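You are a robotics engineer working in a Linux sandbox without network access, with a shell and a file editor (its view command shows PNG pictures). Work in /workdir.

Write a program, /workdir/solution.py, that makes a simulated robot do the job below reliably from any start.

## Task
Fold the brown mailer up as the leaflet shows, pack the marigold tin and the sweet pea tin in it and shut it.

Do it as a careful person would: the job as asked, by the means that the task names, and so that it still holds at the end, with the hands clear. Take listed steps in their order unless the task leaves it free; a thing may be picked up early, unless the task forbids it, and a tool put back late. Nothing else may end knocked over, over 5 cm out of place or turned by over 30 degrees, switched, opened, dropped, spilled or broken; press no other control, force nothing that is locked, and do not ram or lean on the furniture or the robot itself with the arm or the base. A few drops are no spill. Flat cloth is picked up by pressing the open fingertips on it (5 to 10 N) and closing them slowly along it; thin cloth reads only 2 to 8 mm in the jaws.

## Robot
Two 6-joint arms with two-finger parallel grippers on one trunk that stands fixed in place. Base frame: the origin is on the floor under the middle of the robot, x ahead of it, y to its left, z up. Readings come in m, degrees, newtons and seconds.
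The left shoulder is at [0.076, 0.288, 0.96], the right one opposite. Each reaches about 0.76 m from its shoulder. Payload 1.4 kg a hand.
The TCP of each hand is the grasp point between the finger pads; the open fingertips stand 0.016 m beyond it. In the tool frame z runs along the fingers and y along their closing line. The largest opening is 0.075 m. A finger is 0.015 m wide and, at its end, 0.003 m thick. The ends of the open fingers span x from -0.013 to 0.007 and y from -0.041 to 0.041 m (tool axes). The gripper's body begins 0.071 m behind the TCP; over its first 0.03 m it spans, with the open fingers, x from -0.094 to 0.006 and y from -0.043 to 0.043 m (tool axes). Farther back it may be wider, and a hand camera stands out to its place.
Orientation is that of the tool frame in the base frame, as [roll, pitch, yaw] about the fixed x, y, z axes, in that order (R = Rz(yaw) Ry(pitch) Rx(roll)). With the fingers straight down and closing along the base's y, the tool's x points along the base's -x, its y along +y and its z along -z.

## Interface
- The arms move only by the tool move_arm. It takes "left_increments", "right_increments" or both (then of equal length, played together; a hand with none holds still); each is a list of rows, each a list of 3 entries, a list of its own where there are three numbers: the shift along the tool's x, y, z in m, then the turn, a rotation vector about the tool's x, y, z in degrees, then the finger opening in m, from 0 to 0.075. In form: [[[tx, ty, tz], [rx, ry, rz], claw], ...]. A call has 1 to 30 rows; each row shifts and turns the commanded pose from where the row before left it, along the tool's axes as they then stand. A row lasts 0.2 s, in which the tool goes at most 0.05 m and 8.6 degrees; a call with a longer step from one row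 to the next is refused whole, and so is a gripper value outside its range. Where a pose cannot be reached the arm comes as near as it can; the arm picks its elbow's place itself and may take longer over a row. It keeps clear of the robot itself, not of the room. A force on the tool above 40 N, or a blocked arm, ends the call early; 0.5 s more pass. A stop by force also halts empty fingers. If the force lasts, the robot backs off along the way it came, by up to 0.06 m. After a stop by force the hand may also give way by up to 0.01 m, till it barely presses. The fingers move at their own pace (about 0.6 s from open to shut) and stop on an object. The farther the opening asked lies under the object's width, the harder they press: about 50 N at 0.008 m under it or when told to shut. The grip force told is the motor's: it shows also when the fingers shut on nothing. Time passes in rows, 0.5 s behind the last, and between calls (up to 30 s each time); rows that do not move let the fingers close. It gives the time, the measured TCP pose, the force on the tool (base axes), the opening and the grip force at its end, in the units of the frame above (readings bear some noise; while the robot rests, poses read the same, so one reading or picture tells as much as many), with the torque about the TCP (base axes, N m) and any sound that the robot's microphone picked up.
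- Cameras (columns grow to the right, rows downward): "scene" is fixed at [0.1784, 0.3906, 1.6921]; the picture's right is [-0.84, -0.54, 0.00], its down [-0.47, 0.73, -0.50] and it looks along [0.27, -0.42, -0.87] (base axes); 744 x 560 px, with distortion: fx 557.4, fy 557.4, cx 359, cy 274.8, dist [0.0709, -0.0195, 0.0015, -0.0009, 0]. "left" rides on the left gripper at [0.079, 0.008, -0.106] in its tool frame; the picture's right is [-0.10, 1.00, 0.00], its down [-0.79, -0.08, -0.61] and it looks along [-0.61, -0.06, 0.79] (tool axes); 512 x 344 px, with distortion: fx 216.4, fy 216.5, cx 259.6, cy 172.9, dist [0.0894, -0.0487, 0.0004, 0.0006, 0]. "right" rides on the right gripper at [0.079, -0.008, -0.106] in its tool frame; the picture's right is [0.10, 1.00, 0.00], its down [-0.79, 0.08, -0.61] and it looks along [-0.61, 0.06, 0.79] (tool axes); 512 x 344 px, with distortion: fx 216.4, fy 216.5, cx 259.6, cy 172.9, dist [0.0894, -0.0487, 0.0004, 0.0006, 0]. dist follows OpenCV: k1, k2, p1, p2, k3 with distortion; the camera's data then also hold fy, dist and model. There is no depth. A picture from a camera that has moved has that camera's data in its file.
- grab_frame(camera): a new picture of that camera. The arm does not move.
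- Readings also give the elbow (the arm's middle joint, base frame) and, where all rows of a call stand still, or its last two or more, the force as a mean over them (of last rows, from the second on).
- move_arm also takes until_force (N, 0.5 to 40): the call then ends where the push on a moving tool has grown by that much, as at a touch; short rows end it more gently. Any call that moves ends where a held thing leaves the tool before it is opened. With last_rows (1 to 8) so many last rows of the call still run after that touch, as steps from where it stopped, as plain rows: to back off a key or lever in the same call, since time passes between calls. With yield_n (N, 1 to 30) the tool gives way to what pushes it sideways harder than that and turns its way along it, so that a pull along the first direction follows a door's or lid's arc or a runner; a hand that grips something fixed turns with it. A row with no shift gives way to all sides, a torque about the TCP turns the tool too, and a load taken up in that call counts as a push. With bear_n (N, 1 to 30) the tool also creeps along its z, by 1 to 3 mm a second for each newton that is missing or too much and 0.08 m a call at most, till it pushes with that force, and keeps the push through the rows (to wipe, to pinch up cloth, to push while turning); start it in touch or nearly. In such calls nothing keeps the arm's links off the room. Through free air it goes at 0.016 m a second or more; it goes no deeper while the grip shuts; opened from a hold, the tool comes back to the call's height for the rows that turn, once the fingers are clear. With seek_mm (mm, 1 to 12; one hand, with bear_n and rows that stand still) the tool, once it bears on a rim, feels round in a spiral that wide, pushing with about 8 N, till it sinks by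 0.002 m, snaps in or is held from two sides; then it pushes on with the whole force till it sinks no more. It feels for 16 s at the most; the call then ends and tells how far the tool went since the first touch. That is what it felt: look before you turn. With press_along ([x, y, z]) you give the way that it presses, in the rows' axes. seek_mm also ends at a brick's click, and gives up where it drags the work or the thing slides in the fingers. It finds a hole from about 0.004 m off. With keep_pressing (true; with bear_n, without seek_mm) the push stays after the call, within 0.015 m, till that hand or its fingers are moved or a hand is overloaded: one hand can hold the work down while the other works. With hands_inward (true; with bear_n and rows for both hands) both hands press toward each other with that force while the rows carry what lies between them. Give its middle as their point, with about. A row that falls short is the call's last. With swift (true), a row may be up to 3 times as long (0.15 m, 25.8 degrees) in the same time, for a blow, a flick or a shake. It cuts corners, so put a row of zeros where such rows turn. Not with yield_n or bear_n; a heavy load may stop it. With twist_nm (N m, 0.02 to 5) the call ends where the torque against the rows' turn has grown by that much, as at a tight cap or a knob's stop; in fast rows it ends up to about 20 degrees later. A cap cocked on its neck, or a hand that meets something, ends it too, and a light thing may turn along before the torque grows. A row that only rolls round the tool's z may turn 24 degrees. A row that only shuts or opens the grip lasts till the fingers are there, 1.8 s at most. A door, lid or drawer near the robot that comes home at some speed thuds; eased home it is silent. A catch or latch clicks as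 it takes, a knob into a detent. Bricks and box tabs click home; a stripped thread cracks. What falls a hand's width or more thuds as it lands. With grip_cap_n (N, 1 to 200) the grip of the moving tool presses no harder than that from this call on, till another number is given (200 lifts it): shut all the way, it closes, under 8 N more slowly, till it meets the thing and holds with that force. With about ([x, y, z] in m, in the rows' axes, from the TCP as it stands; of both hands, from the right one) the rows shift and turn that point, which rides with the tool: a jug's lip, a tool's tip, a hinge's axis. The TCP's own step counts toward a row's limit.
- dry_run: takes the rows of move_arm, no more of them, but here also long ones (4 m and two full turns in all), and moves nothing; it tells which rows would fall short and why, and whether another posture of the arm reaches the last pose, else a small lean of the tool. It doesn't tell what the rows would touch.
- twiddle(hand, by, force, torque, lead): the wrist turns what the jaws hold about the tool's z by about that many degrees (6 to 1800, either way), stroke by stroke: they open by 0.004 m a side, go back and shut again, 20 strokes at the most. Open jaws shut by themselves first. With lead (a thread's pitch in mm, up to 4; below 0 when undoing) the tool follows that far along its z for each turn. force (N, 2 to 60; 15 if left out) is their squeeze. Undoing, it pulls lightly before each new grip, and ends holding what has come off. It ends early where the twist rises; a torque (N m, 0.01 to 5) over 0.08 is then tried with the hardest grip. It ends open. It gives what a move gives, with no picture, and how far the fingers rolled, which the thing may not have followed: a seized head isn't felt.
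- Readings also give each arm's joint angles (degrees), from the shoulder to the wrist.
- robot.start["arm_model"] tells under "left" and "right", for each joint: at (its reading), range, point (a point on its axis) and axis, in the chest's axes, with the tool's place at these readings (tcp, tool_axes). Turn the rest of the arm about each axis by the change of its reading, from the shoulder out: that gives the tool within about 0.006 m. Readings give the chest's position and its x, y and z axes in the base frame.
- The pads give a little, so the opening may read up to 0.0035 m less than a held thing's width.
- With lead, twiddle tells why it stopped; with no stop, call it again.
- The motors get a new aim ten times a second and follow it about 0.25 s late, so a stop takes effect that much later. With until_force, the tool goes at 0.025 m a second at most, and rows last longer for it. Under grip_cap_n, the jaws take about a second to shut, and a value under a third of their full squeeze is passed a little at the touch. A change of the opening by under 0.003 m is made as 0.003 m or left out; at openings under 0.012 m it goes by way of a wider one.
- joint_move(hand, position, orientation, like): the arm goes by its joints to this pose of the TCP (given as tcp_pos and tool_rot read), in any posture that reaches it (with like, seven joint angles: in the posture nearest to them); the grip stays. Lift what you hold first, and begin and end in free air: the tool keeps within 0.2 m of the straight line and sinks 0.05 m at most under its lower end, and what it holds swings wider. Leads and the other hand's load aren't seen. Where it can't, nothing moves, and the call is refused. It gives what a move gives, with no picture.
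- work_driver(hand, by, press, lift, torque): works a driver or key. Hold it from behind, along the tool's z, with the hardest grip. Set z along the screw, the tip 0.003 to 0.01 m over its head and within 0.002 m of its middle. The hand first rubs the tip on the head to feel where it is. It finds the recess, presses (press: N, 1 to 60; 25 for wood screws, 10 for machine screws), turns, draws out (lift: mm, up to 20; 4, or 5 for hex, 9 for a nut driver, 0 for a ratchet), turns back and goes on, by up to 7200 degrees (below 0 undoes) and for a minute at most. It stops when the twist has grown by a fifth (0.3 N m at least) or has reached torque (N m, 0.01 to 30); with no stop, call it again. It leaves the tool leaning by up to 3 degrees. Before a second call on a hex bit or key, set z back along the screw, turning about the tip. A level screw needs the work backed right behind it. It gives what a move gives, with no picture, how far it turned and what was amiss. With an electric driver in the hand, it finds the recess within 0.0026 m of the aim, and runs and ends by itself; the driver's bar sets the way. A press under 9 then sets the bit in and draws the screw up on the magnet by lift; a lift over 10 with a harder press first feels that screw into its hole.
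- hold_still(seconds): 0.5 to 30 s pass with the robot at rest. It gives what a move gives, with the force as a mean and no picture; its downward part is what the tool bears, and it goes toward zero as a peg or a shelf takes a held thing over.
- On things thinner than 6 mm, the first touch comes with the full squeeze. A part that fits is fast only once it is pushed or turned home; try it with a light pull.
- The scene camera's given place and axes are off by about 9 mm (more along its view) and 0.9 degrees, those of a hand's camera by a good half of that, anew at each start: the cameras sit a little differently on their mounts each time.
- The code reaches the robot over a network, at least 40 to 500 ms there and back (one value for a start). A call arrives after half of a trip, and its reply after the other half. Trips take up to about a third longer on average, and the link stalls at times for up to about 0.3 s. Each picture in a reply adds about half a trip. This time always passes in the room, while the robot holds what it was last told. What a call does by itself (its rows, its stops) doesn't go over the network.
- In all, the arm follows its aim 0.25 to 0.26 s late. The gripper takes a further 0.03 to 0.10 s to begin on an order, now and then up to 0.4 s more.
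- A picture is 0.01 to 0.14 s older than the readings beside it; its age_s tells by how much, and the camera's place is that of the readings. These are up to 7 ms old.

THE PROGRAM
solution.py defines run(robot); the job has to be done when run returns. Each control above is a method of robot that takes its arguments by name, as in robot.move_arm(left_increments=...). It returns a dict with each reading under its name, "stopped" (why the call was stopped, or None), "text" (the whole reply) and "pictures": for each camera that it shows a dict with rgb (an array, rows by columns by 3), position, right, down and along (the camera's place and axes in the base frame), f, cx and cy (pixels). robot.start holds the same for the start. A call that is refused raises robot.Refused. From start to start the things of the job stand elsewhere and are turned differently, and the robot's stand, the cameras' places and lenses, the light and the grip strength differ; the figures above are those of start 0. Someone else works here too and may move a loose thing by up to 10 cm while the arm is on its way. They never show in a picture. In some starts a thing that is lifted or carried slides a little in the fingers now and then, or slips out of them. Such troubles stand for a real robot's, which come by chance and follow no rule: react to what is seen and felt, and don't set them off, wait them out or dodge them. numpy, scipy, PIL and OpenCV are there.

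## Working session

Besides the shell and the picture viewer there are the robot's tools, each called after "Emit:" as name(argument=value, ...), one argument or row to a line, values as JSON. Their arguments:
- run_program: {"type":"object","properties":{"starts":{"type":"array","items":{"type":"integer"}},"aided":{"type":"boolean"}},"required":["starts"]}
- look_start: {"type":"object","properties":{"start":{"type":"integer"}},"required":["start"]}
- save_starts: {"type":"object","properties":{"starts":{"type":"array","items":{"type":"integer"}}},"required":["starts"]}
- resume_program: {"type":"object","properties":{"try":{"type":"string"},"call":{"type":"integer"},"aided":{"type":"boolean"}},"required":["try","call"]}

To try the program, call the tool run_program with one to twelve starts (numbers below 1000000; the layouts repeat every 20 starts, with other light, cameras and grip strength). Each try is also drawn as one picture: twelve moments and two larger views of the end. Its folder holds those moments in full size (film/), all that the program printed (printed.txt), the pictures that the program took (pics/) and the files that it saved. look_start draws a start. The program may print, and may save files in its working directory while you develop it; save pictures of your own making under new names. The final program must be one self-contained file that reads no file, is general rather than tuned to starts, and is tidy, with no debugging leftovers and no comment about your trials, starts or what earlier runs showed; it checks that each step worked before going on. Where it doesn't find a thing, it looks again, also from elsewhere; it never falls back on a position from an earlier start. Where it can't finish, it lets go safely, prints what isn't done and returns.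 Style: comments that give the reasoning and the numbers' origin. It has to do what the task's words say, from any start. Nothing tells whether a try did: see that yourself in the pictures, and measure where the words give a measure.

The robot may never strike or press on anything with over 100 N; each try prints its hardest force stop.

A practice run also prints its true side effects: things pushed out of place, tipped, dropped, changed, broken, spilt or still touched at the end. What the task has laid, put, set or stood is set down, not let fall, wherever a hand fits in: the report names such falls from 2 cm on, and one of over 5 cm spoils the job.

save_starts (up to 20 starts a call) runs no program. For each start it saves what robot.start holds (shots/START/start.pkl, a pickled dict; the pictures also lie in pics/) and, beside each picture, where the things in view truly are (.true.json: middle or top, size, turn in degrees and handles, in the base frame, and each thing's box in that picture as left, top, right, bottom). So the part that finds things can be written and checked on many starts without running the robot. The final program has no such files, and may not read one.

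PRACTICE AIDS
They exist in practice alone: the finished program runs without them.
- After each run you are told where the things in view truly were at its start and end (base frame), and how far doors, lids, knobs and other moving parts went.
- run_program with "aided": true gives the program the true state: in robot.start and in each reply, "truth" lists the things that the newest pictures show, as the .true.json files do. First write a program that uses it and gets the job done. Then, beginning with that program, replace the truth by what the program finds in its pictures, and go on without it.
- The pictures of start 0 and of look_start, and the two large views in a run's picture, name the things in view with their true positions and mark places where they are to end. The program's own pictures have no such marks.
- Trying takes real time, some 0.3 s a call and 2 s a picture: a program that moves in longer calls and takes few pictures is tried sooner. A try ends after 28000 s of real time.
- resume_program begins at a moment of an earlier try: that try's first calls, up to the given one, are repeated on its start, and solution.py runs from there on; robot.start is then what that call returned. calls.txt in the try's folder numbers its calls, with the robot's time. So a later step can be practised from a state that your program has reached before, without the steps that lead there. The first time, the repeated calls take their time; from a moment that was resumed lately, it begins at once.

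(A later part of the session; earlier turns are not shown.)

```bash
cd /workdir; ls; ls src; wc -l src/*; cat mk.sh
```

```text
ck.py
dev
mk.sh
mock.py
old
pics
runs
shots
solution.py
src
start0
a_geom.py
a_hand.py
b_arm.py
c_model.py
d_cam.py
e_flat.py
f_plan.py
g_strokes.py
h_bench.py
pre.py
t1.py
t2.py
t3.py
x_dev.py
y_ck.py
z1.py
z2.py
zpre2.txt
   90 src/a_geom.py
   36 src/a_hand.py
  216 src/b_arm.py
   82 src/c_model.py
   17 src/d_cam.py
  102 src/e_flat.py
   79 src/f_plan.py
  158 src/g_strokes.py
  112 src/h_bench.py
    9 src/pre.py
   22 src/t1.py
   28 src/t2.py
    6 src/t3.py
   40 src/x_dev.py
    1 src/y_ck.py
   88 src/z1.py
   71 src/z2.py
   27 src/zpre2.txt
 1184 total
#!/bin/bash
cd /workdir/src; cat [a-w]_*.py x_dev.py "$@" > ../solution.py
```

```bash
cd /workdir/src; cat a_geom.py a_hand.py b_arm.py
```

```text
from itertools import product

import cv2
import numpy as np
from scipy.ndimage import map_coordinates
from scipy.optimize import least_squares
from scipy.spatial.transform import Rotation

# All lengths are in mm and all angles in degrees; the robot's metres are converted where they come in.
X, Y, Z = np.eye(3)


class Trouble(Exception):
    """A step did not work out."""


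def vec(*parts):
    return np.array(parts, float)


def unit(v):
    v = np.asarray(v, float)
    return v / np.linalg.norm(v)


def sin(angle):
    return np.sin(np.radians(angle))


def cos(angle):
    return np.cos(np.radians(angle))


def angle_of(x, y):
    return np.degrees(np.arctan2(y, x))


def turn(axis, angle):
    """Rotation matrix about a unit axis."""
    x, y, z = axis
    c, s = cos(angle), sin(angle)
    k = 1 - c
    return np.array([[c + x * x * k, x * y * k - z * s, x * z * k + y * s],
                     [y * x * k + z * s, c + y * y * k, y * z * k - x * s],
                     [z * x * k - y * s, z * y * k + x * s, c + z * z * k]])


def from_rotvec(v):
    angle = np.linalg.norm(v)
    return turn(np.asarray(v) / angle, angle) if angle > 1e-12 else np.eye(3)


def to_rotvec(R):
    return Rotation.from_matrix(R).as_rotvec(degrees=True)


def pose(position, R=np.eye(3)):
    T = np.eye(4)
    T[:3, :3], T[:3, 3] = R, position
    return T


def inverse(T):
    return pose(-T[:3, :3].T @ T[:3, 3], T[:3, :3].T)


def apply(T, points):
    return np.asarray(points, float) @ T[:3, :3].T + T[:3, 3]


def nudge(T, six):
    """The pose shifted and turned about its own origin, both along the outer axes."""
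    return pose(T[:3, 3] + six[:3], from_rotvec(six[3:]) @ T[:3, :3])


def difference(A, B):
    """The nudge that takes pose A to pose B."""
    return np.r_[B[:3, 3] - A[:3, 3], to_rotvec(B[:3, :3] @ A[:3, :3].T)]


def pieces(A, B, step, swing):
    """Into how many pieces the way from A to B must be cut to keep within a step and a swing."""
    d = difference(A, B)
    return max(1, int(np.ceil(max(np.linalg.norm(d[:3]) / step, np.linalg.norm(d[3:]) / swing) - 1e-6)))


def raised(T, height):
    return pose(T[:3, 3] + height * Z, T[:3, :3])


# The hand in the tool's frame, as blocks from corner to corner: body, motor with wrist, and camera on its stalk.
BLOCKS = np.array([[(-94, -43, -101), (7, 43, -71)], [(-80, -36, -205), (-8, 36, -101)],
                   [(0, -23, -122), (97, 23, -90)]], float)
HAND_CORNERS = np.array([corner for block in BLOCKS for corner in product(*block.T)] + [(0, 0, 16)])
BEAM = 135      # the robot keeps its hands ahead of this x, clear of the beam that carries the arms
FINGER = 2.3    # thickness of a fingertip
NOTCH = 3.2     # the jaws take no smaller step than 3 mm
WEDGE = 55      # the lowest tilt at which the hand's body still clears the table


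def jaws(out, tilt=0, lean=0, spin=0):
    """Tool axes for fingers that close along `out`, leant across that line and then tilted toward `out`."""
    upright = np.c_[np.cross(out, -Z), out, -Z] @ turn(Z, spin)
    return turn(np.cross(Z, out), tilt) @ turn(out, -lean) @ upright


def hand_clearance(T, gap, points):
    """About how far the points stay from the hand. Fingers are placed more surely, so they get 6 mm for free."""
    local = (points - T[:3, 3]) @ T[:3, :3]
    local = local[abs(local[:, 1]) < 80]
    blocks = np.maximum(BLOCKS[:, :1] - local, local - BLOCKS[:, 1:]).max(2)
    x, y, back = local[:, 0], abs(local[:, 1]) - gap / 2, 16 - local[:, 2]
    # From its tip a finger thickens slowly, and widens at 38 degrees toward -x.
    fingers = np.max([-back, back - 87, x - 7, -0.79 * (x + 6) - 0.62 * back, -y, y - 3 - 0.08 * back], 0)
    fingers = np.where(fingers > 0, fingers + 6, fingers - 3)
    return min(blocks.min(initial=37), fingers.min(initial=37))


def hand_points(T, gap):
    """Points all over the hand, for the other hand to keep clear of."""
    points = [p for low, high in BLOCKS for p in product(*(np.linspace(a, b, 5) for a, b in zip(low, high)))]
    points += [(x, side * (gap / 2 + 2), 16 - back) for side in (-1, 1) for back in range(0, 87, 12)
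               for x in np.linspace(7, -6 - 0.78 * back, 2 + back // 15)]
    return apply(T, points)


JOINTS = [0, 1, 3, 4, 5, 6]     # the third of the seven readings is a dummy without range


class Chain:
    """An arm's kinematics, from the model that the robot hands over."""

    def __init__(self, start, hand):
        model = start["arm_model"][hand]
        chest = pose(1000 * np.array(start["chest position"]), np.array(start["chest axes"]).T)
        self.home = np.array(model["at"])[JOINTS]
        self.limits = np.array(model["range"])[JOINTS] + [4, -4]      # the robot stops some degrees short
        self.points = apply(chest, 1000 * np.array(model["point"])[JOINTS])
        self.axes = np.array([unit(chest[:3, :3] @ a) for a in np.array(model["axis"])[JOINTS]])
        axes = Rotation.from_matrix(chest[:3, :3] @ np.array(model["tool_axes"]).T).as_matrix()
        self.tool = pose(apply(chest, 1000 * np.array(model["tcp"])), axes)
        T, self.upright, axes = self.links(vec(0, 0, 0, 0, 90, 0))      # the arm stretched straight up
        self.sense = axes[0, 2]         # the left arm counts its first, fifth and sixth joint the other way round
        self.wrist = apply(inverse(T), vec(*self.upright[5, :2], self.upright[4, 2]))

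    def links(self, q):
        """The tool's pose, and a point and the direction of each joint's axis."""
        R, p, points, axes = np.eye(3), np.zeros(3), [], []
        for point, axis, angle in zip(self.points, self.axes, q - self.home):
            points.append(R @ point + p)
            axes.append(R @ axis)
            R = R @ turn(axis, angle)
            p = points[-1] - R @ point
        return pose(p, R) @ self.tool, np.array(points), np.array(axes)

    def forward(self, q):
        return self.links(q)[0]

    def jacobian(self, q):
        """The tool's pose, and its shift (mm) and turn (degrees) per degree of each joint."""
        T, points, axes = self.links(q)
        return T, np.vstack([np.radians(np.cross(axes, T[:3, 3] - points)).T, axes.T])

    def rough(self, poses):
        """Joint angles for many poses at once, in closed form, and how many degrees the elbow is from straight."""
        foot, shoulder, elbow, forearm, wrist = self.upright[:5]
        R = poses[..., :3, :3]
        x, y, z = np.moveaxis(poses[..., :3, 3] + R @ self.wrist - vec(*foot[:2], shoulder[2]), -1, 0)
        heading = angle_of(x, y)
        across = R[..., 1, :] * cos(heading)[..., None] - R[..., 0, :] * sin(heading)[..., None]
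        pitch = angle_of(R[..., 2, 2], R[..., 0, 2] * cos(heading) + R[..., 1, 2] * sin(heading)) % 360
        out = np.hypot(x, y) - (shoulder - foot)[0] - (wrist - forearm)[2] * sin(pitch)
        up = z - (wrist - forearm)[2] * cos(pitch)
        a, b = np.linalg.norm(elbow - shoulder), np.linalg.norm(forearm - elbow)
        stretch = (out ** 2 + up ** 2 - a * a - b * b) / (2 * a * b)
        bend = np.degrees(np.arccos(np.clip(stretch, -1, 1)))
        q2 = angle_of(up, out) - angle_of(a + b * cos(bend), b * sin(bend))
        q3 = bend - angle_of((forearm - elbow)[2], (forearm - elbow)[0])
        side, roll = -np.degrees(np.arcsin(np.clip(across[..., 2], -1, 1))), angle_of(across[..., 1], across[..., 0])
        q = np.stack([self.sense * heading, q2, q3, pitch - q2 - q3, 90 + self.sense * side, self.sense * roll], -1)
        return q, bend - 100 * np.maximum(stretch - 1, 0)

    def solve(self, goal, q, limits=(-360, 360)):
        """Joint angles for a pose, and by how much they miss it (a degree counts as 3 mm)."""
        weight = vec(1, 1, 1, 3, 3, 3)
        for _ in range(50):
            T, J = self.jacobian(q)
            miss = difference(T, goal) * weight
            if np.linalg.norm(miss) < 0.02:
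                break
            J = J * weight[:, None]
            step = np.linalg.solve(J.T @ J + 0.005 * np.eye(6), J.T @ miss)
            q = np.clip(q + step * min(1, 20 / abs(step).max()), *limits)
        return q, np.linalg.norm(miss)


class Arm:
    """One arm, moved by where its fingers truly are.

    Each joint is a spring behind a dead band of friction. So the command leads every joint by that
    dead band in the way it has to go, and further by the wind-up that a wanted push takes.
    """

    STIFFNESS = np.radians(vec(80, 80, 80, 10, 10, 10))     # N m per degree: read torque over lag

    def __init__(self, robot, hand):
        self.robot, self.hand = robot, hand
        self.chain = Chain(robot.start, hand)
        self.offset = np.zeros(6)       # true joint angles less the read ones
        self.read(robot.start)
        self.take_command(self.told)
        self.unsure = True
        self.lead = {way: way * vec(0.2, 0.7, 0.5, 0.3, 0.35, 0.4) for way in (-1, 1)}
        self.opening = 75.0
        self.extra = 0.0
        self.mount = self.given_mount = inverse(self.told) @ camera_pose(robot.start["pictures"][hand])

    def read(self, reply):
        get = lambda name: np.array(reply[f"{self.hand}_{name}"], float)
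        told = pose(1000 * get("tcp_pos"), Rotation.from_euler("xyz", get("tool_rot"), degrees=True).as_matrix())
        self.q = self.chain.solve(told, get("joint angles")[JOINTS])[0]      # finer than the joints' readings
        self.told = told
        self.force, self.torque = get("wrist_force"), get("torque")
        self.gap, self.grip = 1000 * float(get("opening")), float(get("grasp_force"))

    def pose(self):
        return self.chain.forward(self.q + self.offset)

    def goal(self):
        return self.chain.forward(self.aim + self.offset)

    def joints_for(self, T, near):
        q, miss = self.chain.solve(T, near + self.offset, self.chain.limits.T + self.offset)
        return q - self.offset, miss

    def slack(self, poses):
        """Degrees that the tightest joint has to spare at each pose; nearness to the robot's beam counts alike."""
        q, bend = self.chain.rough(poses)
        q = q - self.offset
        joints = np.minimum(q - self.chain.limits[:, 0], self.chain.limits[:, 1] - q).min(-1)
        nearest = (poses[..., 0, :3] @ HAND_CORNERS.T).min(-1) + poses[..., 0, 3]
        return np.minimum(np.minimum(joints, (bend - 20) / 2), (nearest - BEAM) / 2)

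    def command_for(self, q, push):
        lead = np.where(self.way > 0, self.lead[1], self.lead[-1]) * abs(self.way)
        J = self.chain.jacobian(q)[1]
        torque = np.degrees(J[:3].T) @ push[:3] / 1000 + J[3:].T @ push[3:]
        return self.chain.forward(q + lead + torque / self.STIFFNESS)

    def rows_to(self, command, opening, step=45):
        """Rows from the last command to this one, within the 50 mm and 8.6 degrees that a row may have."""
        rows, first = [], self.command
        count = pieces(first, command, step, 8)
        for k in range(1, count + 1):
            T = nudge(first, difference(first, command) * k / count)
            row = inverse(self.command) @ T
            rows.append([(row[:3, 3] / 1000).tolist(), to_rotvec(row[:3, :3]).tolist(), opening / 1000])
            self.command = T
        return rows

    def move(self, path, opening=None, force=(0, 0, 0), at=16 * Z, step=30, swing=7, free=False, **options):
        """Follows poses in rows of at most `step` and `swing`; `opening` and `force` may be given per pose."""
        path = [path] if isinstance(path, np.ndarray) else path
        openings = np.broadcast_to(self.opening if opening is None else opening, len(path))
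        forces = np.broadcast_to(force, (len(path), 3))
        rows, last, before = [], self.goal(), self.q
        for T, gap, force in zip(path, openings, forces):
            push = np.r_[force, np.cross(T[:3, :3] @ at, force) / 1000]
            count = max(pieces(last, T, step, swing), int(np.linalg.norm(push - self.push) / 3))
            for k in range(1, count + 1):
                q, miss = self.joints_for(nudge(last, difference(last, T) * k / count), self.aim)
                if miss > 2:
                    raise Trouble(f"the {self.hand} arm cannot reach its place")
                self.way = np.where(abs(q - self.aim) > 0.03, np.sign(q - self.aim), self.way)
                self.aim = q
                between = float(self.opening + (gap - self.opening) * k / count)
                command = self.command_for(q, self.push + (push - self.push) * k / count)
                rows += self.rows_to(command, between, min(45, 1.3 * step))
            last, self.opening, self.push = T, float(gap), push
        self.send(rows, options)
        if free:
            self.learn(before)

    def posture(self, T):
        q, miss = self.joints_for(T, self.chain.rough(T)[0] - self.offset)
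        if miss > 1:
            raise Trouble(f"the {self.hand} arm cannot reach its place")
        return q

    def between(self, first, last):
        """Poses along a move by the joints, which stay within their ranges on the way."""
        count = int(abs(last - first).max() / 4) + 1
        return [self.chain.forward(self.offset + q) for q in np.linspace(first, last, count + 1)[1:]]

    def travel(self, T, opening=None):
        self.move(self.between(self.aim, self.posture(T)), opening, step=45, swing=8, free=True)

    def send(self, rows, options):
        for k in range(0, len(rows), 30):
            reply = self.robot.move_arm(**{f"{self.hand}_increments": rows[k:k + 30]}, **options)
            self.read(reply)
            halts = [reply["stopped"]] + [text for key, text in reply.items() if "out of reach" in key]
            if any(halts):
                self.take_command(self.told)
                self.unsure = True
                raise Trouble(f"the {self.hand} arm stopped: {[text for text in halts if text]}")

    def take_command(self, T):
        self.command, self.aim = T, self.chain.solve(T, self.q)[0]
        self.way, self.push = np.zeros(6), np.zeros(6)

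    def make_sure(self):
        """A stop leaves the command only roughly known; a move by the joints, in free air, sets it exactly."""
        if self.unsure:
            T = self.chain.forward(self.aim)
            angles = Rotation.from_matrix(T[:3, :3]).as_euler("xyz", degrees=True)
            self.read(self.robot.joint_move(hand=self.hand, position=(T[:3, 3] / 1000).tolist(),
                                            orientation=angles.tolist(), like=np.insert(self.aim, 2, 0).tolist()))
            self.take_command(T)
            self.unsure = False

    def learn(self, before):
        """After a move through free air, what a joint trails its command by is its dead band."""
        lag = self.chain.solve(self.command, self.q)[0] - self.q
        for k in np.nonzero((self.q - before) * self.way > 0.1)[0]:
            self.lead[int(self.way[k])][k] += 0.6 * (lag[k] - self.lead[int(self.way[k])][k])

    def settle(self, tolerance=0.8):
        """In free air, leads the joints that are still off the rest of their way."""
        for _ in range(4):
            miss = difference(self.pose(), self.goal())
            if np.linalg.norm(miss[:3]) < tolerance and np.linalg.norm(miss[3:]) < tolerance / 2:
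                return
            before, off = self.q, self.aim - self.q
            self.way = np.where(abs(off) > 0.04, np.sign(off), 0)
            self.send(self.rows_to(self.command_for(self.aim, self.push), self.opening), {})
            lag = self.chain.solve(self.command, self.q)[0] - self.q
            for k in np.nonzero(self.way)[0]:
                lead = self.lead[int(self.way[k])]
                lead[k] += 0.8 * (self.aim[k] - self.q[k])
```

```bash
cd /workdir/src; cat c_model.py d_cam.py e_flat.py
```

```text
TABLE = 740.0       # height of the table top
CARD = 1.6          # thickness of the card


def mirrored(outline):
    return [(-u, v) for u, v in outline[::-1]]


def blank_panels():
    """Name -> (parent, a point of the crease, the crease's axis, outline), all in the flat blank.

    The box's frame has u along the long side (to the right, seen from the front), v from the front
    toward the lid and w up; its origin is on the table under the middle of the floor.
    """
    notch = [(10 * cos(a), -105.4 + 10 * sin(a)) for a in range(180, -1, -45)]
    tuck = [(75, 209.8), (75, 240), (70, 251.5), (57, 257)]
    panels = {
        "floor": (None, None, None, [(-85.7, -53.5), (85.7, -53.5), (85.7, 53.5), (-85.7, 53.5)]),
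        "front": ("floor", (0, -53.5), -X, [(83.4, -105.4), (83.4, -53.5), (-83.4, -53.5), (-83.4, -105.4)] + notch),
        "back": ("floor", (0, 53.5), X, [(-83.4, 53.5), (83.4, 53.5), (83.4, 105.4), (-83.4, 105.4)]),
        "lid": ("back", (0, 105.4), X, [(-78, 105.4), (78, 105.4), (78, 209.8), (-78, 209.8)]),
        "tuck": ("lid", (0, 209.8), X, tuck + mirrored(tuck)),
    }
    ear = [(83.4, 56), (130, 56), (133, 58), (133, 88.5), (110, 103), (83.4, 105)]
    right = {
        "back ear": ("back", 83.4, ear),
        "front ear": ("front", 83.4, [(u, -v) for u, v in ear[::-1]]),
        "outer": ("floor", 85.7, [(85.7, -54.5), (137.8, -54.5), (137.8, 54.5), (85.7, 54.5)]),
        "top": ("{} outer", 137.8, [(137.8, -53), (142.7, -52), (142.7, 52), (137.8, 53)]),
        "inner": ("{} top", 142.7, [(142.7, -51.5), (193, -49.5), (193, 49.5), (142.7, 51.5)]),
        "wing": ("lid", 78, [(78, 108), (85, 110), (95, 115.5), (108, 128), (122.5, 152), (122.5, 191), (78, 205.5)]),
    }
    for side, sign in (("right", 1), ("left", -1)):
        for name, (parent, u, outline) in right.items():
            panels[f"{side} {name}"] = (parent.format(side), (sign * u, 0), -sign * Y,
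                                        outline if sign > 0 else mirrored(outline))
    return panels


PANELS = blank_panels()


def panel_poses(angles):
    """Where each panel's part of the flat blank is taken by these fold angles (missing ones are flat)."""
    poses = {}
    for name, (parent, point, axis, _) in PANELS.items():
        if parent is None:
            poses[name] = np.eye(4)
        else:
            R, p = turn(axis, angles.get(name, 0)), vec(*point, CARD / 2)
            poses[name] = poses[parent] @ pose(p - R @ p, R)
    return poses


def corners(name):
    outline = np.array(PANELS[name][3], float)
    return np.c_[outline, np.full(len(outline), CARD / 2)]


def panel_grid(name, pitch=6):
    """Points along a panel's rim and all over it."""
    rim = corners(name)
    edges = [np.linspace(a, b, int(np.linalg.norm(b - a) / pitch) + 1, endpoint=False)
             for a, b in zip(rim, np.roll(rim, -1, 0))]
    inside = [(u, v, CARD / 2) for u, v in product(*(np.arange(min(c) + 4, max(c), 1.5 * pitch) for c in rim.T[:2]))
              if cv2.pointPolygonTest(rim[:, :2].astype(np.float32), (u, v), False) > 0]
    return np.vstack(edges + [np.reshape(inside, (-1, 3))])


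GRIDS = {name: panel_grid(name) for name in PANELS}


def card_points(angles):
    return np.vstack([apply(T, GRIDS[name]) for name, T in panel_poses(angles).items()])


def on_panel(name, angles, u, v, off=0):
    """A point `off` the panel's outer face, and the way in which a push there folds it."""
    T = panel_poses(angles)[name]
    return apply(T, (u, v, -off)), T[:3, 2]


def camera_pose(picture):
    axes = np.c_[picture["right"], picture["down"], picture["along"]]
    return pose(1000 * np.array(picture["position"]), Rotation.from_matrix(axes).as_matrix())


def project(picture, camera, points):
    local = (np.asarray(points, float) - camera[:3, 3]) @ camera[:3, :3]
    depth = np.maximum(local[..., 2], 1)
    x, y = local[..., 0] / depth, local[..., 1] / depth
    k1, k2, p1, p2, k3 = picture["dist"]
    r2 = np.minimum(x * x + y * y, 2.2)       # beyond the picture's corners the polynomial would fold back
    radial = 1 + r2 * (k1 + r2 * (k2 + r2 * k3))
    xd = x * radial + 2 * p1 * x * y + p2 * (r2 + 2 * x * x)
    yd = y * radial + p1 * (r2 + 2 * y * y) + 2 * p2 * x * y
    return np.stack([picture["f"] * xd + picture["cx"], picture["fy"] * yd + picture["cy"]], -1)


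def flat_outline():
    """Points on the flat blank's rim, and the way out at each."""
    half = [(10, -105.4), (83.5, -105.4), (110, -103), (133, -88.5), (133, -58), (137.8, -54), (142.7, -51.5),
            (193, -49.5), (193, 49.5), (142.7, 51.5), (137.8, 54), (133, 58), (133, 88.5), (110, 103), (83.5, 105),
            (85, 110), (95, 115.5), (108, 128), (122.5, 152), (122.5, 191), (80, 205), (78, 209.8), (75, 210),
            (75, 240), (70, 251.5), (57, 257)]
    rim = np.array(half + mirrored(half))
    points, normals = [], []
    for a, b in zip(rim, np.roll(rim, -1, 0)):
        length, t = np.linalg.norm(b - a), unit(b - a)
        for s in np.arange(2, length - 2, 3) if length >= 8 else []:
            points.append(vec(*(a + t * s), CARD))
            normals.append(vec(t[1], -t[0], 0))
    return np.array(points), np.array(normals)


def brownness(picture):
    rgb = cv2.GaussianBlur(picture["rgb"].astype(np.float32), (0, 0), 0.7)
    return (rgb[..., 0] - rgb[..., 2]) / (rgb.sum(2) + 30), rgb.max(2)


def fit_flat(picture, camera, reaches=(25, 15, 8, 4, 3, 3)):
    """The camera's pose in the flat blank's frame, the number of rim points used and their median miss."""
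    brown, bright = brownness(picture)
    points, normals = flat_outline()
    guess = camera
    for reach in reaches:
        at = project(picture, camera, points)
        along = project(picture, camera, points + np.cross(Z, normals)) - at
        out = np.c_[along[:, 1], -along[:, 0]] / (np.linalg.norm(along, axis=1)[:, None] + 1e-9)
        out *= np.sign(((project(picture, camera, points + normals) - at) * out).sum(1))[:, None]
        steps = np.arange(-reach - 2, reach + 2.01, 0.25)
        line = (at[:, None] + steps[None, :, None] * out[:, None]).transpose(2, 0, 1)[::-1]
        profile, light = map_coordinates(brown, line, order=1, cval=np.nan), map_coordinates(bright, line, order=1)
        drop = np.nan_to_num(profile[:, :-8] - profile[:, 8:])
        drop[np.minimum(light[:, :-8], light[:, 8:]) < 70] = 0
        good = drop.max(1) > 0.05
        found = at + steps[4:-4][drop.argmax(1)][:, None] * out

        def misses(x):
            moved = nudge(camera, x)
            return np.r_[((project(picture, moved, points[good]) - found[good]) * out[good]).sum(1),
                         difference(guess, moved) / vec(20, 20, 20, 6, 6, 6)]

        best = least_squares(misses, np.zeros(6), loss="cauchy", f_scale=max(0.5, reach / 6), x_scale=[3, 3, 3, 1, 1, 1])
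        camera = nudge(camera, best.x)
    return camera, good.sum(), np.median(abs(best.fun))


def fingertip_marks(gap):
    """The fingertips' corners that stand highest in the hand camera's picture, in the tool's frame."""
    return np.array([[6.2, side * (gap / 2 + 1.2), 16] for side in (-1, 1)])


def find_fingertip(picture, near):
    grey = picture["rgb"].astype(np.float32).mean(2)
    x, y = np.round(near).astype(int)
    patch = cv2.resize(grey[y - 16:y + 26, x - 16:x + 16], None, fx=4, fy=4, interpolation=cv2.INTER_CUBIC)
    dark = patch < (np.percentile(patch[-24:], 12) + np.median(patch[:24])) / 2
    labels = cv2.connectedComponents(dark.astype(np.uint8))[1]
    if not labels[-1].any():
        return near
    finger = labels == np.bincount(labels[-1][labels[-1] > 0]).argmax()
    top = np.argmax(finger.sum(1) >= 6)
    return vec(x - 16 + (np.nonzero(finger[top:top + 6])[1].mean() + 0.5) / 4 - 0.5, y - 16 + top / 4 - 0.5)


def placed(x, y, yaw):
    return pose(vec(x, y, TABLE), turn(Z, yaw))


def placement(T):
    return vec(T[0, 3], T[1, 3], np.degrees(np.arctan2(T[1, 0], T[0, 0])))


def calibrate(arms, views, boxes, touches):
    """Fits joint offsets, camera mounts and the blank's places to all views of the flat blank."""
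    def unpack(x):
        offsets = {arm: x[13 * k:13 * k + 6] for k, arm in enumerate(arms)}
        mounts = {arm: nudge(arm.given_mount, x[13 * k + 6:13 * k + 12]) for k, arm in enumerate(arms)}
        return offsets, mounts, [placed(*p) for p in x[13 * len(arms):].reshape(-1, 3)]

    def misses(x):
        offsets, mounts, places = unpack(x)
        out = [x[:13 * len(arms)] / np.tile([1.5, 1.5, 1.5, 2.5, 2.5, 2.5, 4, 4, 4, 0.7, 0.7, 0.7, 2], len(arms))]
        for view in views:
            arm = view["arm"]
            seen = places[view["place"]] @ view["camera"] @ inverse(mounts[arm])
            out.append(difference(arm.chain.forward(view["q"] + offsets[arm]), seen) / vec(1, 1, 1, 0.3, 0.3, 0.3))
            out.append((project(view["picture"], mounts[arm], fingertip_marks(view["gap"])) - view["tips"]).ravel() / 1.5)
        for arm, q, height in touches:
            out.append([(apply(arm.chain.forward(q + offsets[arm]), (16 + x[13 * arms.index(arm) + 12]) * Z)[2] - height) / 0.3])
        return np.concatenate(out)

    first = [np.r_[arm.offset, difference(arm.given_mount, arm.mount), arm.extra] for arm in arms]
    best = least_squares(misses, np.concatenate(first + [placement(box) for box in boxes]), loss="soft_l1", f_scale=2)
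    offsets, mounts, places = unpack(best.x)
    for arm in arms:
        arm.offset, arm.mount, arm.extra = offsets[arm], mounts[arm], best.x[13 * arms.index(arm) + 12]
    return places, best.fun
```

```bash
cd /workdir/src; cat f_plan.py g_strokes.py h_bench.py
```

```text
class Key:
    """A moment of a stroke, in the box's frame: the middle between the fingertips and how the hand is swung
    about it, the opening, the force to exert, the fold angles by then, and whether the tips touch anything."""

    def __init__(self, point, swing=np.eye(3), gap=0, force=(0, 0, 0), angles=None, touching=True):
        self.frame, self.gap, self.force = pose(point, swing), gap, vec(*force)
        self.angles, self.touching = angles or {}, touching


def grasp(R, shift=(0, 0, 0)):
    """The tool's pose in a key's frame, set so that the lowest corner of the 10 x 5 mm tips is on its level."""
    return pose(shift + (5 * abs(R[2, 0]) + 2.3 * abs(R[2, 1])) * Z - 16 * R[:, 2], R)


def leanings(out, leans, cost=0.15, shifts=((0, 0, 0),)):
    """Grasps that close along `out`, each with its cost: the less it leans, the better."""
    return [(grasp(jaws(out, 0, lean, spin), shift), cost * abs(lean) + 0.03 * np.linalg.norm(shift))
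            for lean in leans for spin in (0, 180) for shift in shifts]


def pointings(tilts, shifts=((0, 0, 0),), cost=0.1):
    """Grasps for shut fingers that only press, and so may come from any side."""
    return [(grasp(jaws(turn(Z, way) @ X, tilt, 0, spin), shift), cost * tilt + 0.03 * np.linalg.norm(shift))
            for tilt in tilts for way in range(0, 360, 15) for spin in range(0, 360, 45) for shift in shifts]


def thinned(points, pitch=5):
    return points[np.unique(np.round(points / pitch) @ vec(1, 1e3, 1e6), return_index=True)[1]]


class Stroke:
    """What a hand does in one step: named runs of keys, and the grasps that might do for them."""

    def __init__(self, grasps, **runs):
        self.grasps, self.costs = np.array([G for G, _ in grasps]), np.array([cost for _, cost in grasps])
        self.runs = runs
        self.keys = [key for run in runs.values() for key in run]
        self.checked = [key for run in runs.values() for key in run[::-1][::3]] + self.keys[:1]

    def slack(self, arm, box):
        """For each grasp, the least slack on the way. The roll must not jump from one end of its range to the other."""
        poses = box @ np.array([key.frame for key in self.keys]) @ self.grasps[:, None]
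        jump = abs(np.diff(arm.chain.rough(poses)[0][..., 5], axis=1)).max(1, initial=0)
        return np.where(jump > 120, -99, arm.slack(poses).min(1))

    def options(self, arm, box, angles, things, busy=()):
        """The grasps that reach and keep clear, best first, as (merit, grasp). `things` are points in the box's
        frame, and so is `busy`: what the other hand's work sweeps while this one is down."""
        slack = self.slack(arm, box)
        merits, found = np.minimum(slack, 12) - self.costs, []
        near = []
        for key in self.checked:
            points = np.vstack([card_points({**angles, **key.angles}), things, *(busy if key.touching else ())])
            points = points[points[:, 2] > 4]       # what lies flat counts as table
            near.append((points, key))
        for k in np.argsort(-merits):
            if slack[k] < 1:
                continue
            if len(found) >= 3 and merits[k] < found[2][0]:
                break
            least = 12
            for points, key in near:
                T = key.frame @ self.grasps[k]
                if key.touching:
                    tips = apply(T, [(0, side * key.gap / 2, 16) for side in (-1, 1)])
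                    points = points[np.linalg.norm(points[:, None] - tips, axis=2).min(1) > 17]
                least = min(least, hand_clearance(T, key.gap, points), apply(T, HAND_CORNERS[:-1])[:, 2].min())
                if least < 3:
                    break
            else:
                found = sorted(found + [(merits[k] - (12 - least), self.grasps[k])], key=lambda f: -f[0])
        return found[:3]

    def swept(self, G, angles):
        """All that the hand and the card pass through."""
        return thinned(np.vstack([part for key in self.checked for part in
                                  (hand_points(key.frame @ G, key.gap), card_points({**angles, **key.angles}))]))


FRONT, BACK = -Y, Y


def side_of(name):
    return 1 if name.startswith("right") else -1


def tilted(out, tilt):
    return turn(np.cross(Z, out), tilt)


def blend(table, count):
    """Rows of numbers filled in evenly, `count` steps from each given row to the next."""
    table = np.array(table, float)
    return [row for a, b in zip(table, table[1:]) for row in np.linspace(a, b, count + 1)[1:]]


def prise_stroke(name, edge, out, length):
    """Starts a flap that lies flat. One fingertip presses the card at the crease, the other stands on the table
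    and is shut against the flap's edge; then the hand rolls about the crease and friction carries the edge up."""
    wide, press = length + 6 * NOTCH, 14 * -Z
    level = tilted(out, 3)      # the outer tip stands lower, by the card's thickness

    def key(gap, reach, swing, height=CARD, **more):
        pivot = edge + (reach - gap - FINGER) * out + height * Z
        return Key(pivot + swing @ out * (gap / 2 + FINGER), swing, gap, **more)

    rolls = [key(length - 2 * NOTCH, 0, tilted(out, -a), force=0.5 * press, angles={name: a}) for a in (3, 24, 37)]
    return Stroke(leanings(out, range(-30, 31, 6), 0.3),
                  above=[key(wide, 6, level, 45, touching=False)], near=[key(wide, 6, level, 10)],
                  land=[key(wide, 6, level, force=press)],
                  shut=[key(wide - k * NOTCH, max(0, 6 - k * NOTCH), level, force=press) for k in range(1, 9)],
                  start=rolls[:2], lift=rolls[2:], free=[key(wide, 16, tilted(out, -37), force=0.3 * press, angles={name: 14})],
                  away=[key(wide, 16, tilted(out, -t), h, angles={name: 14}) for t, h in ((37, 12), (18, 50))])


def hold_stroke(spot, shifts):
    """Shut fingertips press the floor on the table, hard enough for some 7 N of friction."""
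    above = [Key(spot + 75 * Z, touching=False)]
    return Stroke(pointings(range(0, 56, 11), shifts), above=above, near=[Key(spot + 10 * Z)],
                  press=[Key(spot + CARD * Z, force=-14 * Z)], away=[Key(spot + 10 * Z)] + above)


def wedge_runs(edge, out):
    """Shut fingers, laid low, slide under an edge that has been prised up."""
    key = lambda reach, height, **more: Key(edge + reach * out + (height + 2.4) * Z, tilted(out, WEDGE), **more)
    return dict(above=[key(16, 45, touching=False)], near=[key(12, 8), key(7, 0.5)], under=[key(-5, 0.5)])


def wall_key(name, out, along, radius, angle, tilt, pushing=True, **others):
    """A fingertip on the outer face of the front or back wall."""
    angles = {name: angle, **others}
    point, way = on_panel(name, angles, along, out[1] * (53.5 + radius), FINGER)
    # The crease takes about 50 N mm to start and twice that when folded right over; past 140 degrees
    # the flat ears meet the side flaps and have to be bent back as well.
    torque = 45 + 0.35 * angle + 7 * max(angle - 138, 0)
    return Key(point, tilted(out, tilt), force=pushing * way * torque / radius, angles=angles)


def overfold_runs(name, out, along, first, others=lambda angle: {}):
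    """Card springs back by up to 66 degrees, so a wall that is to stand has to go to about 150."""
    key = lambda angle, pushing: wall_key(name, out, along, 41, angle, 50, pushing, **others(angle))
    stands = {name: 91, **others(91), **{f'{side} {name} ear': -30 for side in ('left', 'right')}}
    back = [key(a, False) for a in np.linspace(155, 70, 9)]
    for left in back[-3:]:
        left.angles = stands
    clear = vec(along, 0, 0) + 90 * out
    return dict(over=[key(a, True) for a in np.linspace(first, 165, 13)], back=back,
                away=[Key(clear + h * Z, tilted(out, 50), angles=stands, touching=False) for h in (40, 70)])


def front_stroke():
    along = 25      # beside the notch
    rise = [wall_key("front", FRONT, along, *row) for row in blend([(47, 5, WEDGE), (46, 35, WEDGE), (42, 65, 50)], 4)]
    return Stroke(leanings(FRONT, range(-30, 31, 10)), **wedge_runs(vec(along, -105.4, 0), FRONT), rise=rise,
                  **overfold_runs("front", FRONT, along, 72))


def back_stroke():
    """The back wall has no free edge. So the fingertip lifts the tuck's edge, and slides down under lid and
    wall as these get steep enough to make room for the hand."""
    rise = []
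    for v, back, lid, tuck in blend([(252, 0, 0, 12), (250, 16, 15, 15), (200, 24, 22, 12), (155, 46, 21, 12),
                                     (97, 66, 8, 12)], 5):
        angles = dict(back=back, lid=lid, tuck=tuck)
        point, way = on_panel("tuck" if v > 209.8 else "lid" if v > 105.4 else "back", angles, 0, v, FINGER)
        rise.append(Key(point, tilted(BACK, WEDGE), force=way * (60 + 0.35 * back) / (v - 53.5), angles=angles))
    # In the end the lid comes to lie on the hand that holds the floor, and gives a little there.
    lid = lambda angle: dict(lid=np.clip(132 - angle, -33, 6), tuck=np.clip(140 - angle, -14, 11))
    return Stroke(leanings(BACK, range(-30, 31, 10)), **wedge_runs(vec(0, 257, 0), BACK), rise=rise,
                  **overfold_runs("back", BACK, 0, 72, lid))


def ear_stroke(name, angles):
    """A fingertip sweeps the ear round its upright crease, low down, where it hardly tips the wall."""
    side, wall = side_of(name), -1 if "front" in name else 1
    follow = -0.3 * side * (wall > 0)       # behind, the hand turns along a little, away from the lid's wing

    def key(radius, angle, now, torque=0, height=20, **more):
        point, way = on_panel(name, {**angles, name: angle}, side * (83.4 + radius), wall * (53.5 + height), 5)
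        return Key(point, turn(Z, follow * angle), force=way * torque / radius, angles={name: now}, **more)

    rest = angles.get(name, 0)
    return Stroke(pointings(range(15, 56, 8)),
                  above=[key(75, rest - 12, rest, height=75, touching=False)],
                  near=[key(r, rest - 18, rest + 5, touching=False) for r in (70, 38)],
                  over=[key(36, a, a + 14, 15 + 0.15 * a) for a in np.linspace(rest, 152, 15)],
                  back=[key(36, a, max(a + 14, 80)) for a in np.linspace(135, 50, 7)],
                  away=[key(55, 45, 80, height=h, touching=False) for h in (30, 75)])


def side_stroke(side):
    """One fingertip rolls the whole side flap up and over the ears. On the way the jaws open, so that the other
    finger comes down outside the wall; shutting them then presses the inner wall home against the outer one."""
    names = [f"{side} {part}" for part in ("outer", "top", "inner")]
    out = side_of(side) * X

    def key(radius, outer, top, inner, tilt, gap):
        angles, swing = dict(zip(names, (outer, top, inner))), tilted(out, tilt)
        point, way = on_panel(names[2], angles, out[0] * (142.7 + radius), 0, 1.2)
        if gap < 0:     # the outer finger lies on the wall
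            gap = 87.5 - point @ out - FINGER / 2
        force = way * (35 + 0.25 * inner) / radius
        angles[names[0]] = min(outer, 90)
        return Key(point + swing @ out * (gap + FINGER) / 2, swing, gap, force, angles)

    rise = [key(*row) for row in blend([(45, 0, 0, 12, WEDGE, 0), (44, 25, 6, 17, WEDGE, 0), (42, 60, 16, 26, 45, 0),
                                        (38, 95, 32, 38, 20, 0)], 5)]
    over = [key(*row) for row in blend([(38, 95, 32, 38, 20, 0), (35, 95, 45, 45, 0, 65), (33, 93, 70, 65, 0, 50)], 4)]
    home = [key(32, 90, top, inner, 0, -1) for top, inner in blend([(70, 65), (90, 90)], 5)]
    done = dict.fromkeys(names, 90)
    free = [Key(83.3 * out + h * Z, gap=30, angles=done, touching=h < 50) for h in (22, 75)]
    return Stroke(leanings(out, range(-48, 49, 6), 0.1, [(0, v, 0) for v in (-20, -10, 0, 10, 20)]),
                  **wedge_runs(193 * out, out), rise=rise, over=over, home=home, free=free[:1], away=free[1:])


def carry_stroke(name, spot, out, way):
    """The jaws take a wall by its faces and slide the box along `way`, a list of its poses in its present frame."""
    keys = [Key(apply(T, spot + 3 * Z), T[:3, :3], touching=True) for T in way]
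    end = way[-1]
    stroke = Stroke(leanings(out, range(-30, 31, 10)), above=[Key(spot + 55 * Z, gap=40, touching=False)],
                    near=[Key(spot, gap=40)], shut=[Key(spot)], slide=keys, down=[Key(apply(end, spot), end[:3, :3])],
                    free=[Key(apply(end, spot), end[:3, :3], 30)], away=[Key(apply(end, spot + 55 * Z), end[:3, :3], 30)])
    stroke.checked = stroke.keys[:2]
    return stroke


def drag_stroke(spot, way):
    """Open fingertips press a narrow panel and draw the flat blank along `way`, its poses in its present frame."""
    press, end = -8 * Z, way[-1]
    places = [apply(T, spot + CARD * Z) for T in way]
    pulls = [3 * unit(b - a + 1e-6) for a, b in zip([spot] + places, places)]
    return Stroke(leanings(Y, range(-30, 31, 10)), above=[Key(spot + 50 * Z, gap=70, touching=False)],
                  near=[Key(spot + 10 * Z, gap=70)], press=[Key(spot + CARD * Z, gap=70, force=press)],
                  slide=[Key(p, T[:3, :3], 70, press + pull) for p, T, pull in zip(places, way, pulls)],
                  away=[Key(places[-1] + h * Z, end[:3, :3], 70) for h in (0, 10, 50)])


class Grip:
    """A stroke as one arm plays it, with the grasp that was chosen."""

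    def __init__(self, bench, arm, stroke, G):
        self.bench, self.arm, self.stroke = bench, arm, stroke
        self.G = G @ pose(-arm.extra * Z)

    def poses(self, keys):
        return [self.bench.box @ key.frame @ self.G for key in keys]

    def come(self):
        first = self.stroke.keys[0]
        self.bench.travel(self.arm, self.poses([first])[0], first.gap)

    def play(self, run, gap=None, step=7, swing=5, **options):
        """Plays a run, given by its name or as keys."""
        keys = self.stroke.runs[run] if isinstance(run, str) else run
        self.arm.move(self.poses(keys), [key.gap for key in keys] if gap is None else gap,
                      [self.bench.box[:3, :3] @ key.force for key in keys], step=step, swing=swing, **options)

    def insist(self, run, way=None, tolerance=1.0, most=14):
        """Aims past a run's last key by what the soft arm lags, if need be only along one way."""
        key, more = self.stroke.runs[run][-1], np.zeros(3)
        for _ in range(4):
            lag = self.lag(run) if way is None else max(self.lag(run) @ way, 0) * way
            if np.linalg.norm(lag) < tolerance or np.linalg.norm(more) > most - 1:
                break
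            more = (more + lag) * min(1, most / np.linalg.norm(more + lag))
            self.arm.move(self.bench.box @ pose(more) @ key.frame @ self.G, key.gap,
                          self.bench.box[:3, :3] @ key.force, step=4)

    def tip(self):
        """Where the middle between the fingertips has got to, in the box's frame."""
        return (inverse(self.bench.box) @ self.arm.pose() @ inverse(self.G))[:3, 3]

    def lag(self, run):
        return self.stroke.runs[run][-1].frame[:3, 3] - self.tip()


class Bench:
    """The two arms and what is known of the table; moves the hands about without knocking anything."""

    def __init__(self, robot):
        self.robot = robot
        self.arms = {hand: Arm(robot, hand) for hand in ("left", "right")}
        self.box, self.angles = None, {}
        self.things = np.zeros((0, 3))      # points on whatever else stands on the table

    def other(self, arm):
        return self.arms["right" if arm.hand == "left" else "left"]

    def rest_pose(self, arm):
        return pose(vec(290, 440 * -arm.chain.sense, TABLE + 210), jaws(Y))

    def travel(self, arm, T, gap=None):
        """Through free air, straight by the joints or by the shortest detour over the table that keeps clear."""
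        other, gap = self.other(arm), arm.opening if gap is None else gap
        points = np.vstack([self.things, hand_points(other.pose(), other.gap)] +
                           ([] if self.box is None else [apply(self.box, card_points(self.angles))]))
        first, last = arm.aim, arm.posture(T)
        room = lambda T, gap: min(hand_clearance(T, gap, points), apply(T, HAND_CORNERS)[:, 2].min() - TABLE)
        need = min(20, room(arm.goal(), gap) - 3, room(T, gap) - 3)
        clear = lambda a, b: all(room(P, gap) > need and arm.slack(P) > -3 for P in arm.between(a, b))
        lifts = [vec(0, -a, b, c, 0, 0) for a in (0, 12, 24, 36) for b, c in ((0, 0), (-15, 15), (15, 0))]
        bound = lambda q: np.clip(q, *(arm.chain.limits + [3, -3]).T)
        rest = arm.posture(self.rest_pose(arm))
        ways = [[first, bound(first + a), *via, bound(last + b), last] for a in lifts for b in lifts for via in ([], [rest])]
        ways.sort(key=lambda way: abs(np.diff(way, axis=0) * vec(1, 1, 1, 0.5, 0.5, 0.2)).sum())
        known = {}
        for way in ways:
            legs = [(a, b) for a, b in zip(way, way[1:]) if abs(a - b).max() > 0.01]
            for a, b in legs:
                key = (a.tobytes(), b.tobytes())
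                known[key] = known[key] if key in known else clear(a, b)
                if not known[key]:
                    break
            else:
                arm.move([P for a, b in legs for P in arm.between(a, b)] + [T], gap, step=45, swing=8, free=True)
                return arm.make_sure()
        raise Trouble(f"there is no free way for the {arm.hand} hand")

    def park(self, arm):
        if np.linalg.norm(difference(arm.goal(), self.rest_pose(arm))) > 5:
            self.travel(arm, self.rest_pose(arm))

    def options(self, stroke, hands, box, busy=(), angles=None):
        things = apply(inverse(box), self.things)
        found = [(merit, self.arms[hand], G) for hand in hands
                 for merit, G in stroke.options(self.arms[hand], box, angles or self.angles, things, busy)]
        return sorted(found, key=lambda option: -option[0])

    def alone(self, stroke, hands=("left", "right")):
        for _, arm, G in self.options(stroke, hands, self.box):
            self.park(self.other(arm))
            return Grip(self, arm, stroke, G)
        raise Trouble("neither hand can get at it")

    def together(self, strokes, hand, hold):
        """Grips for one hand's strokes, and one for the other hand that stays out of the way of them all."""
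        arm, grips, swept, angles = self.arms[hand], [], [], self.angles
        for stroke in strokes:
            found = self.options(stroke, [hand], self.box, angles=angles)
            if not found:
                raise Trouble(f"the {hand} hand cannot get at it")
            grips.append(Grip(self, arm, stroke, found[0][2]))
            swept.append(stroke.swept(found[0][2], angles))
            angles = {**angles, **stroke.keys[-1].angles}
        for _, holder, G in self.options(hold, [self.other(arm).hand], self.box, swept):
            return grips, Grip(self, holder, hold, G)
        raise Trouble("there is no room for the hand that holds the box")
```

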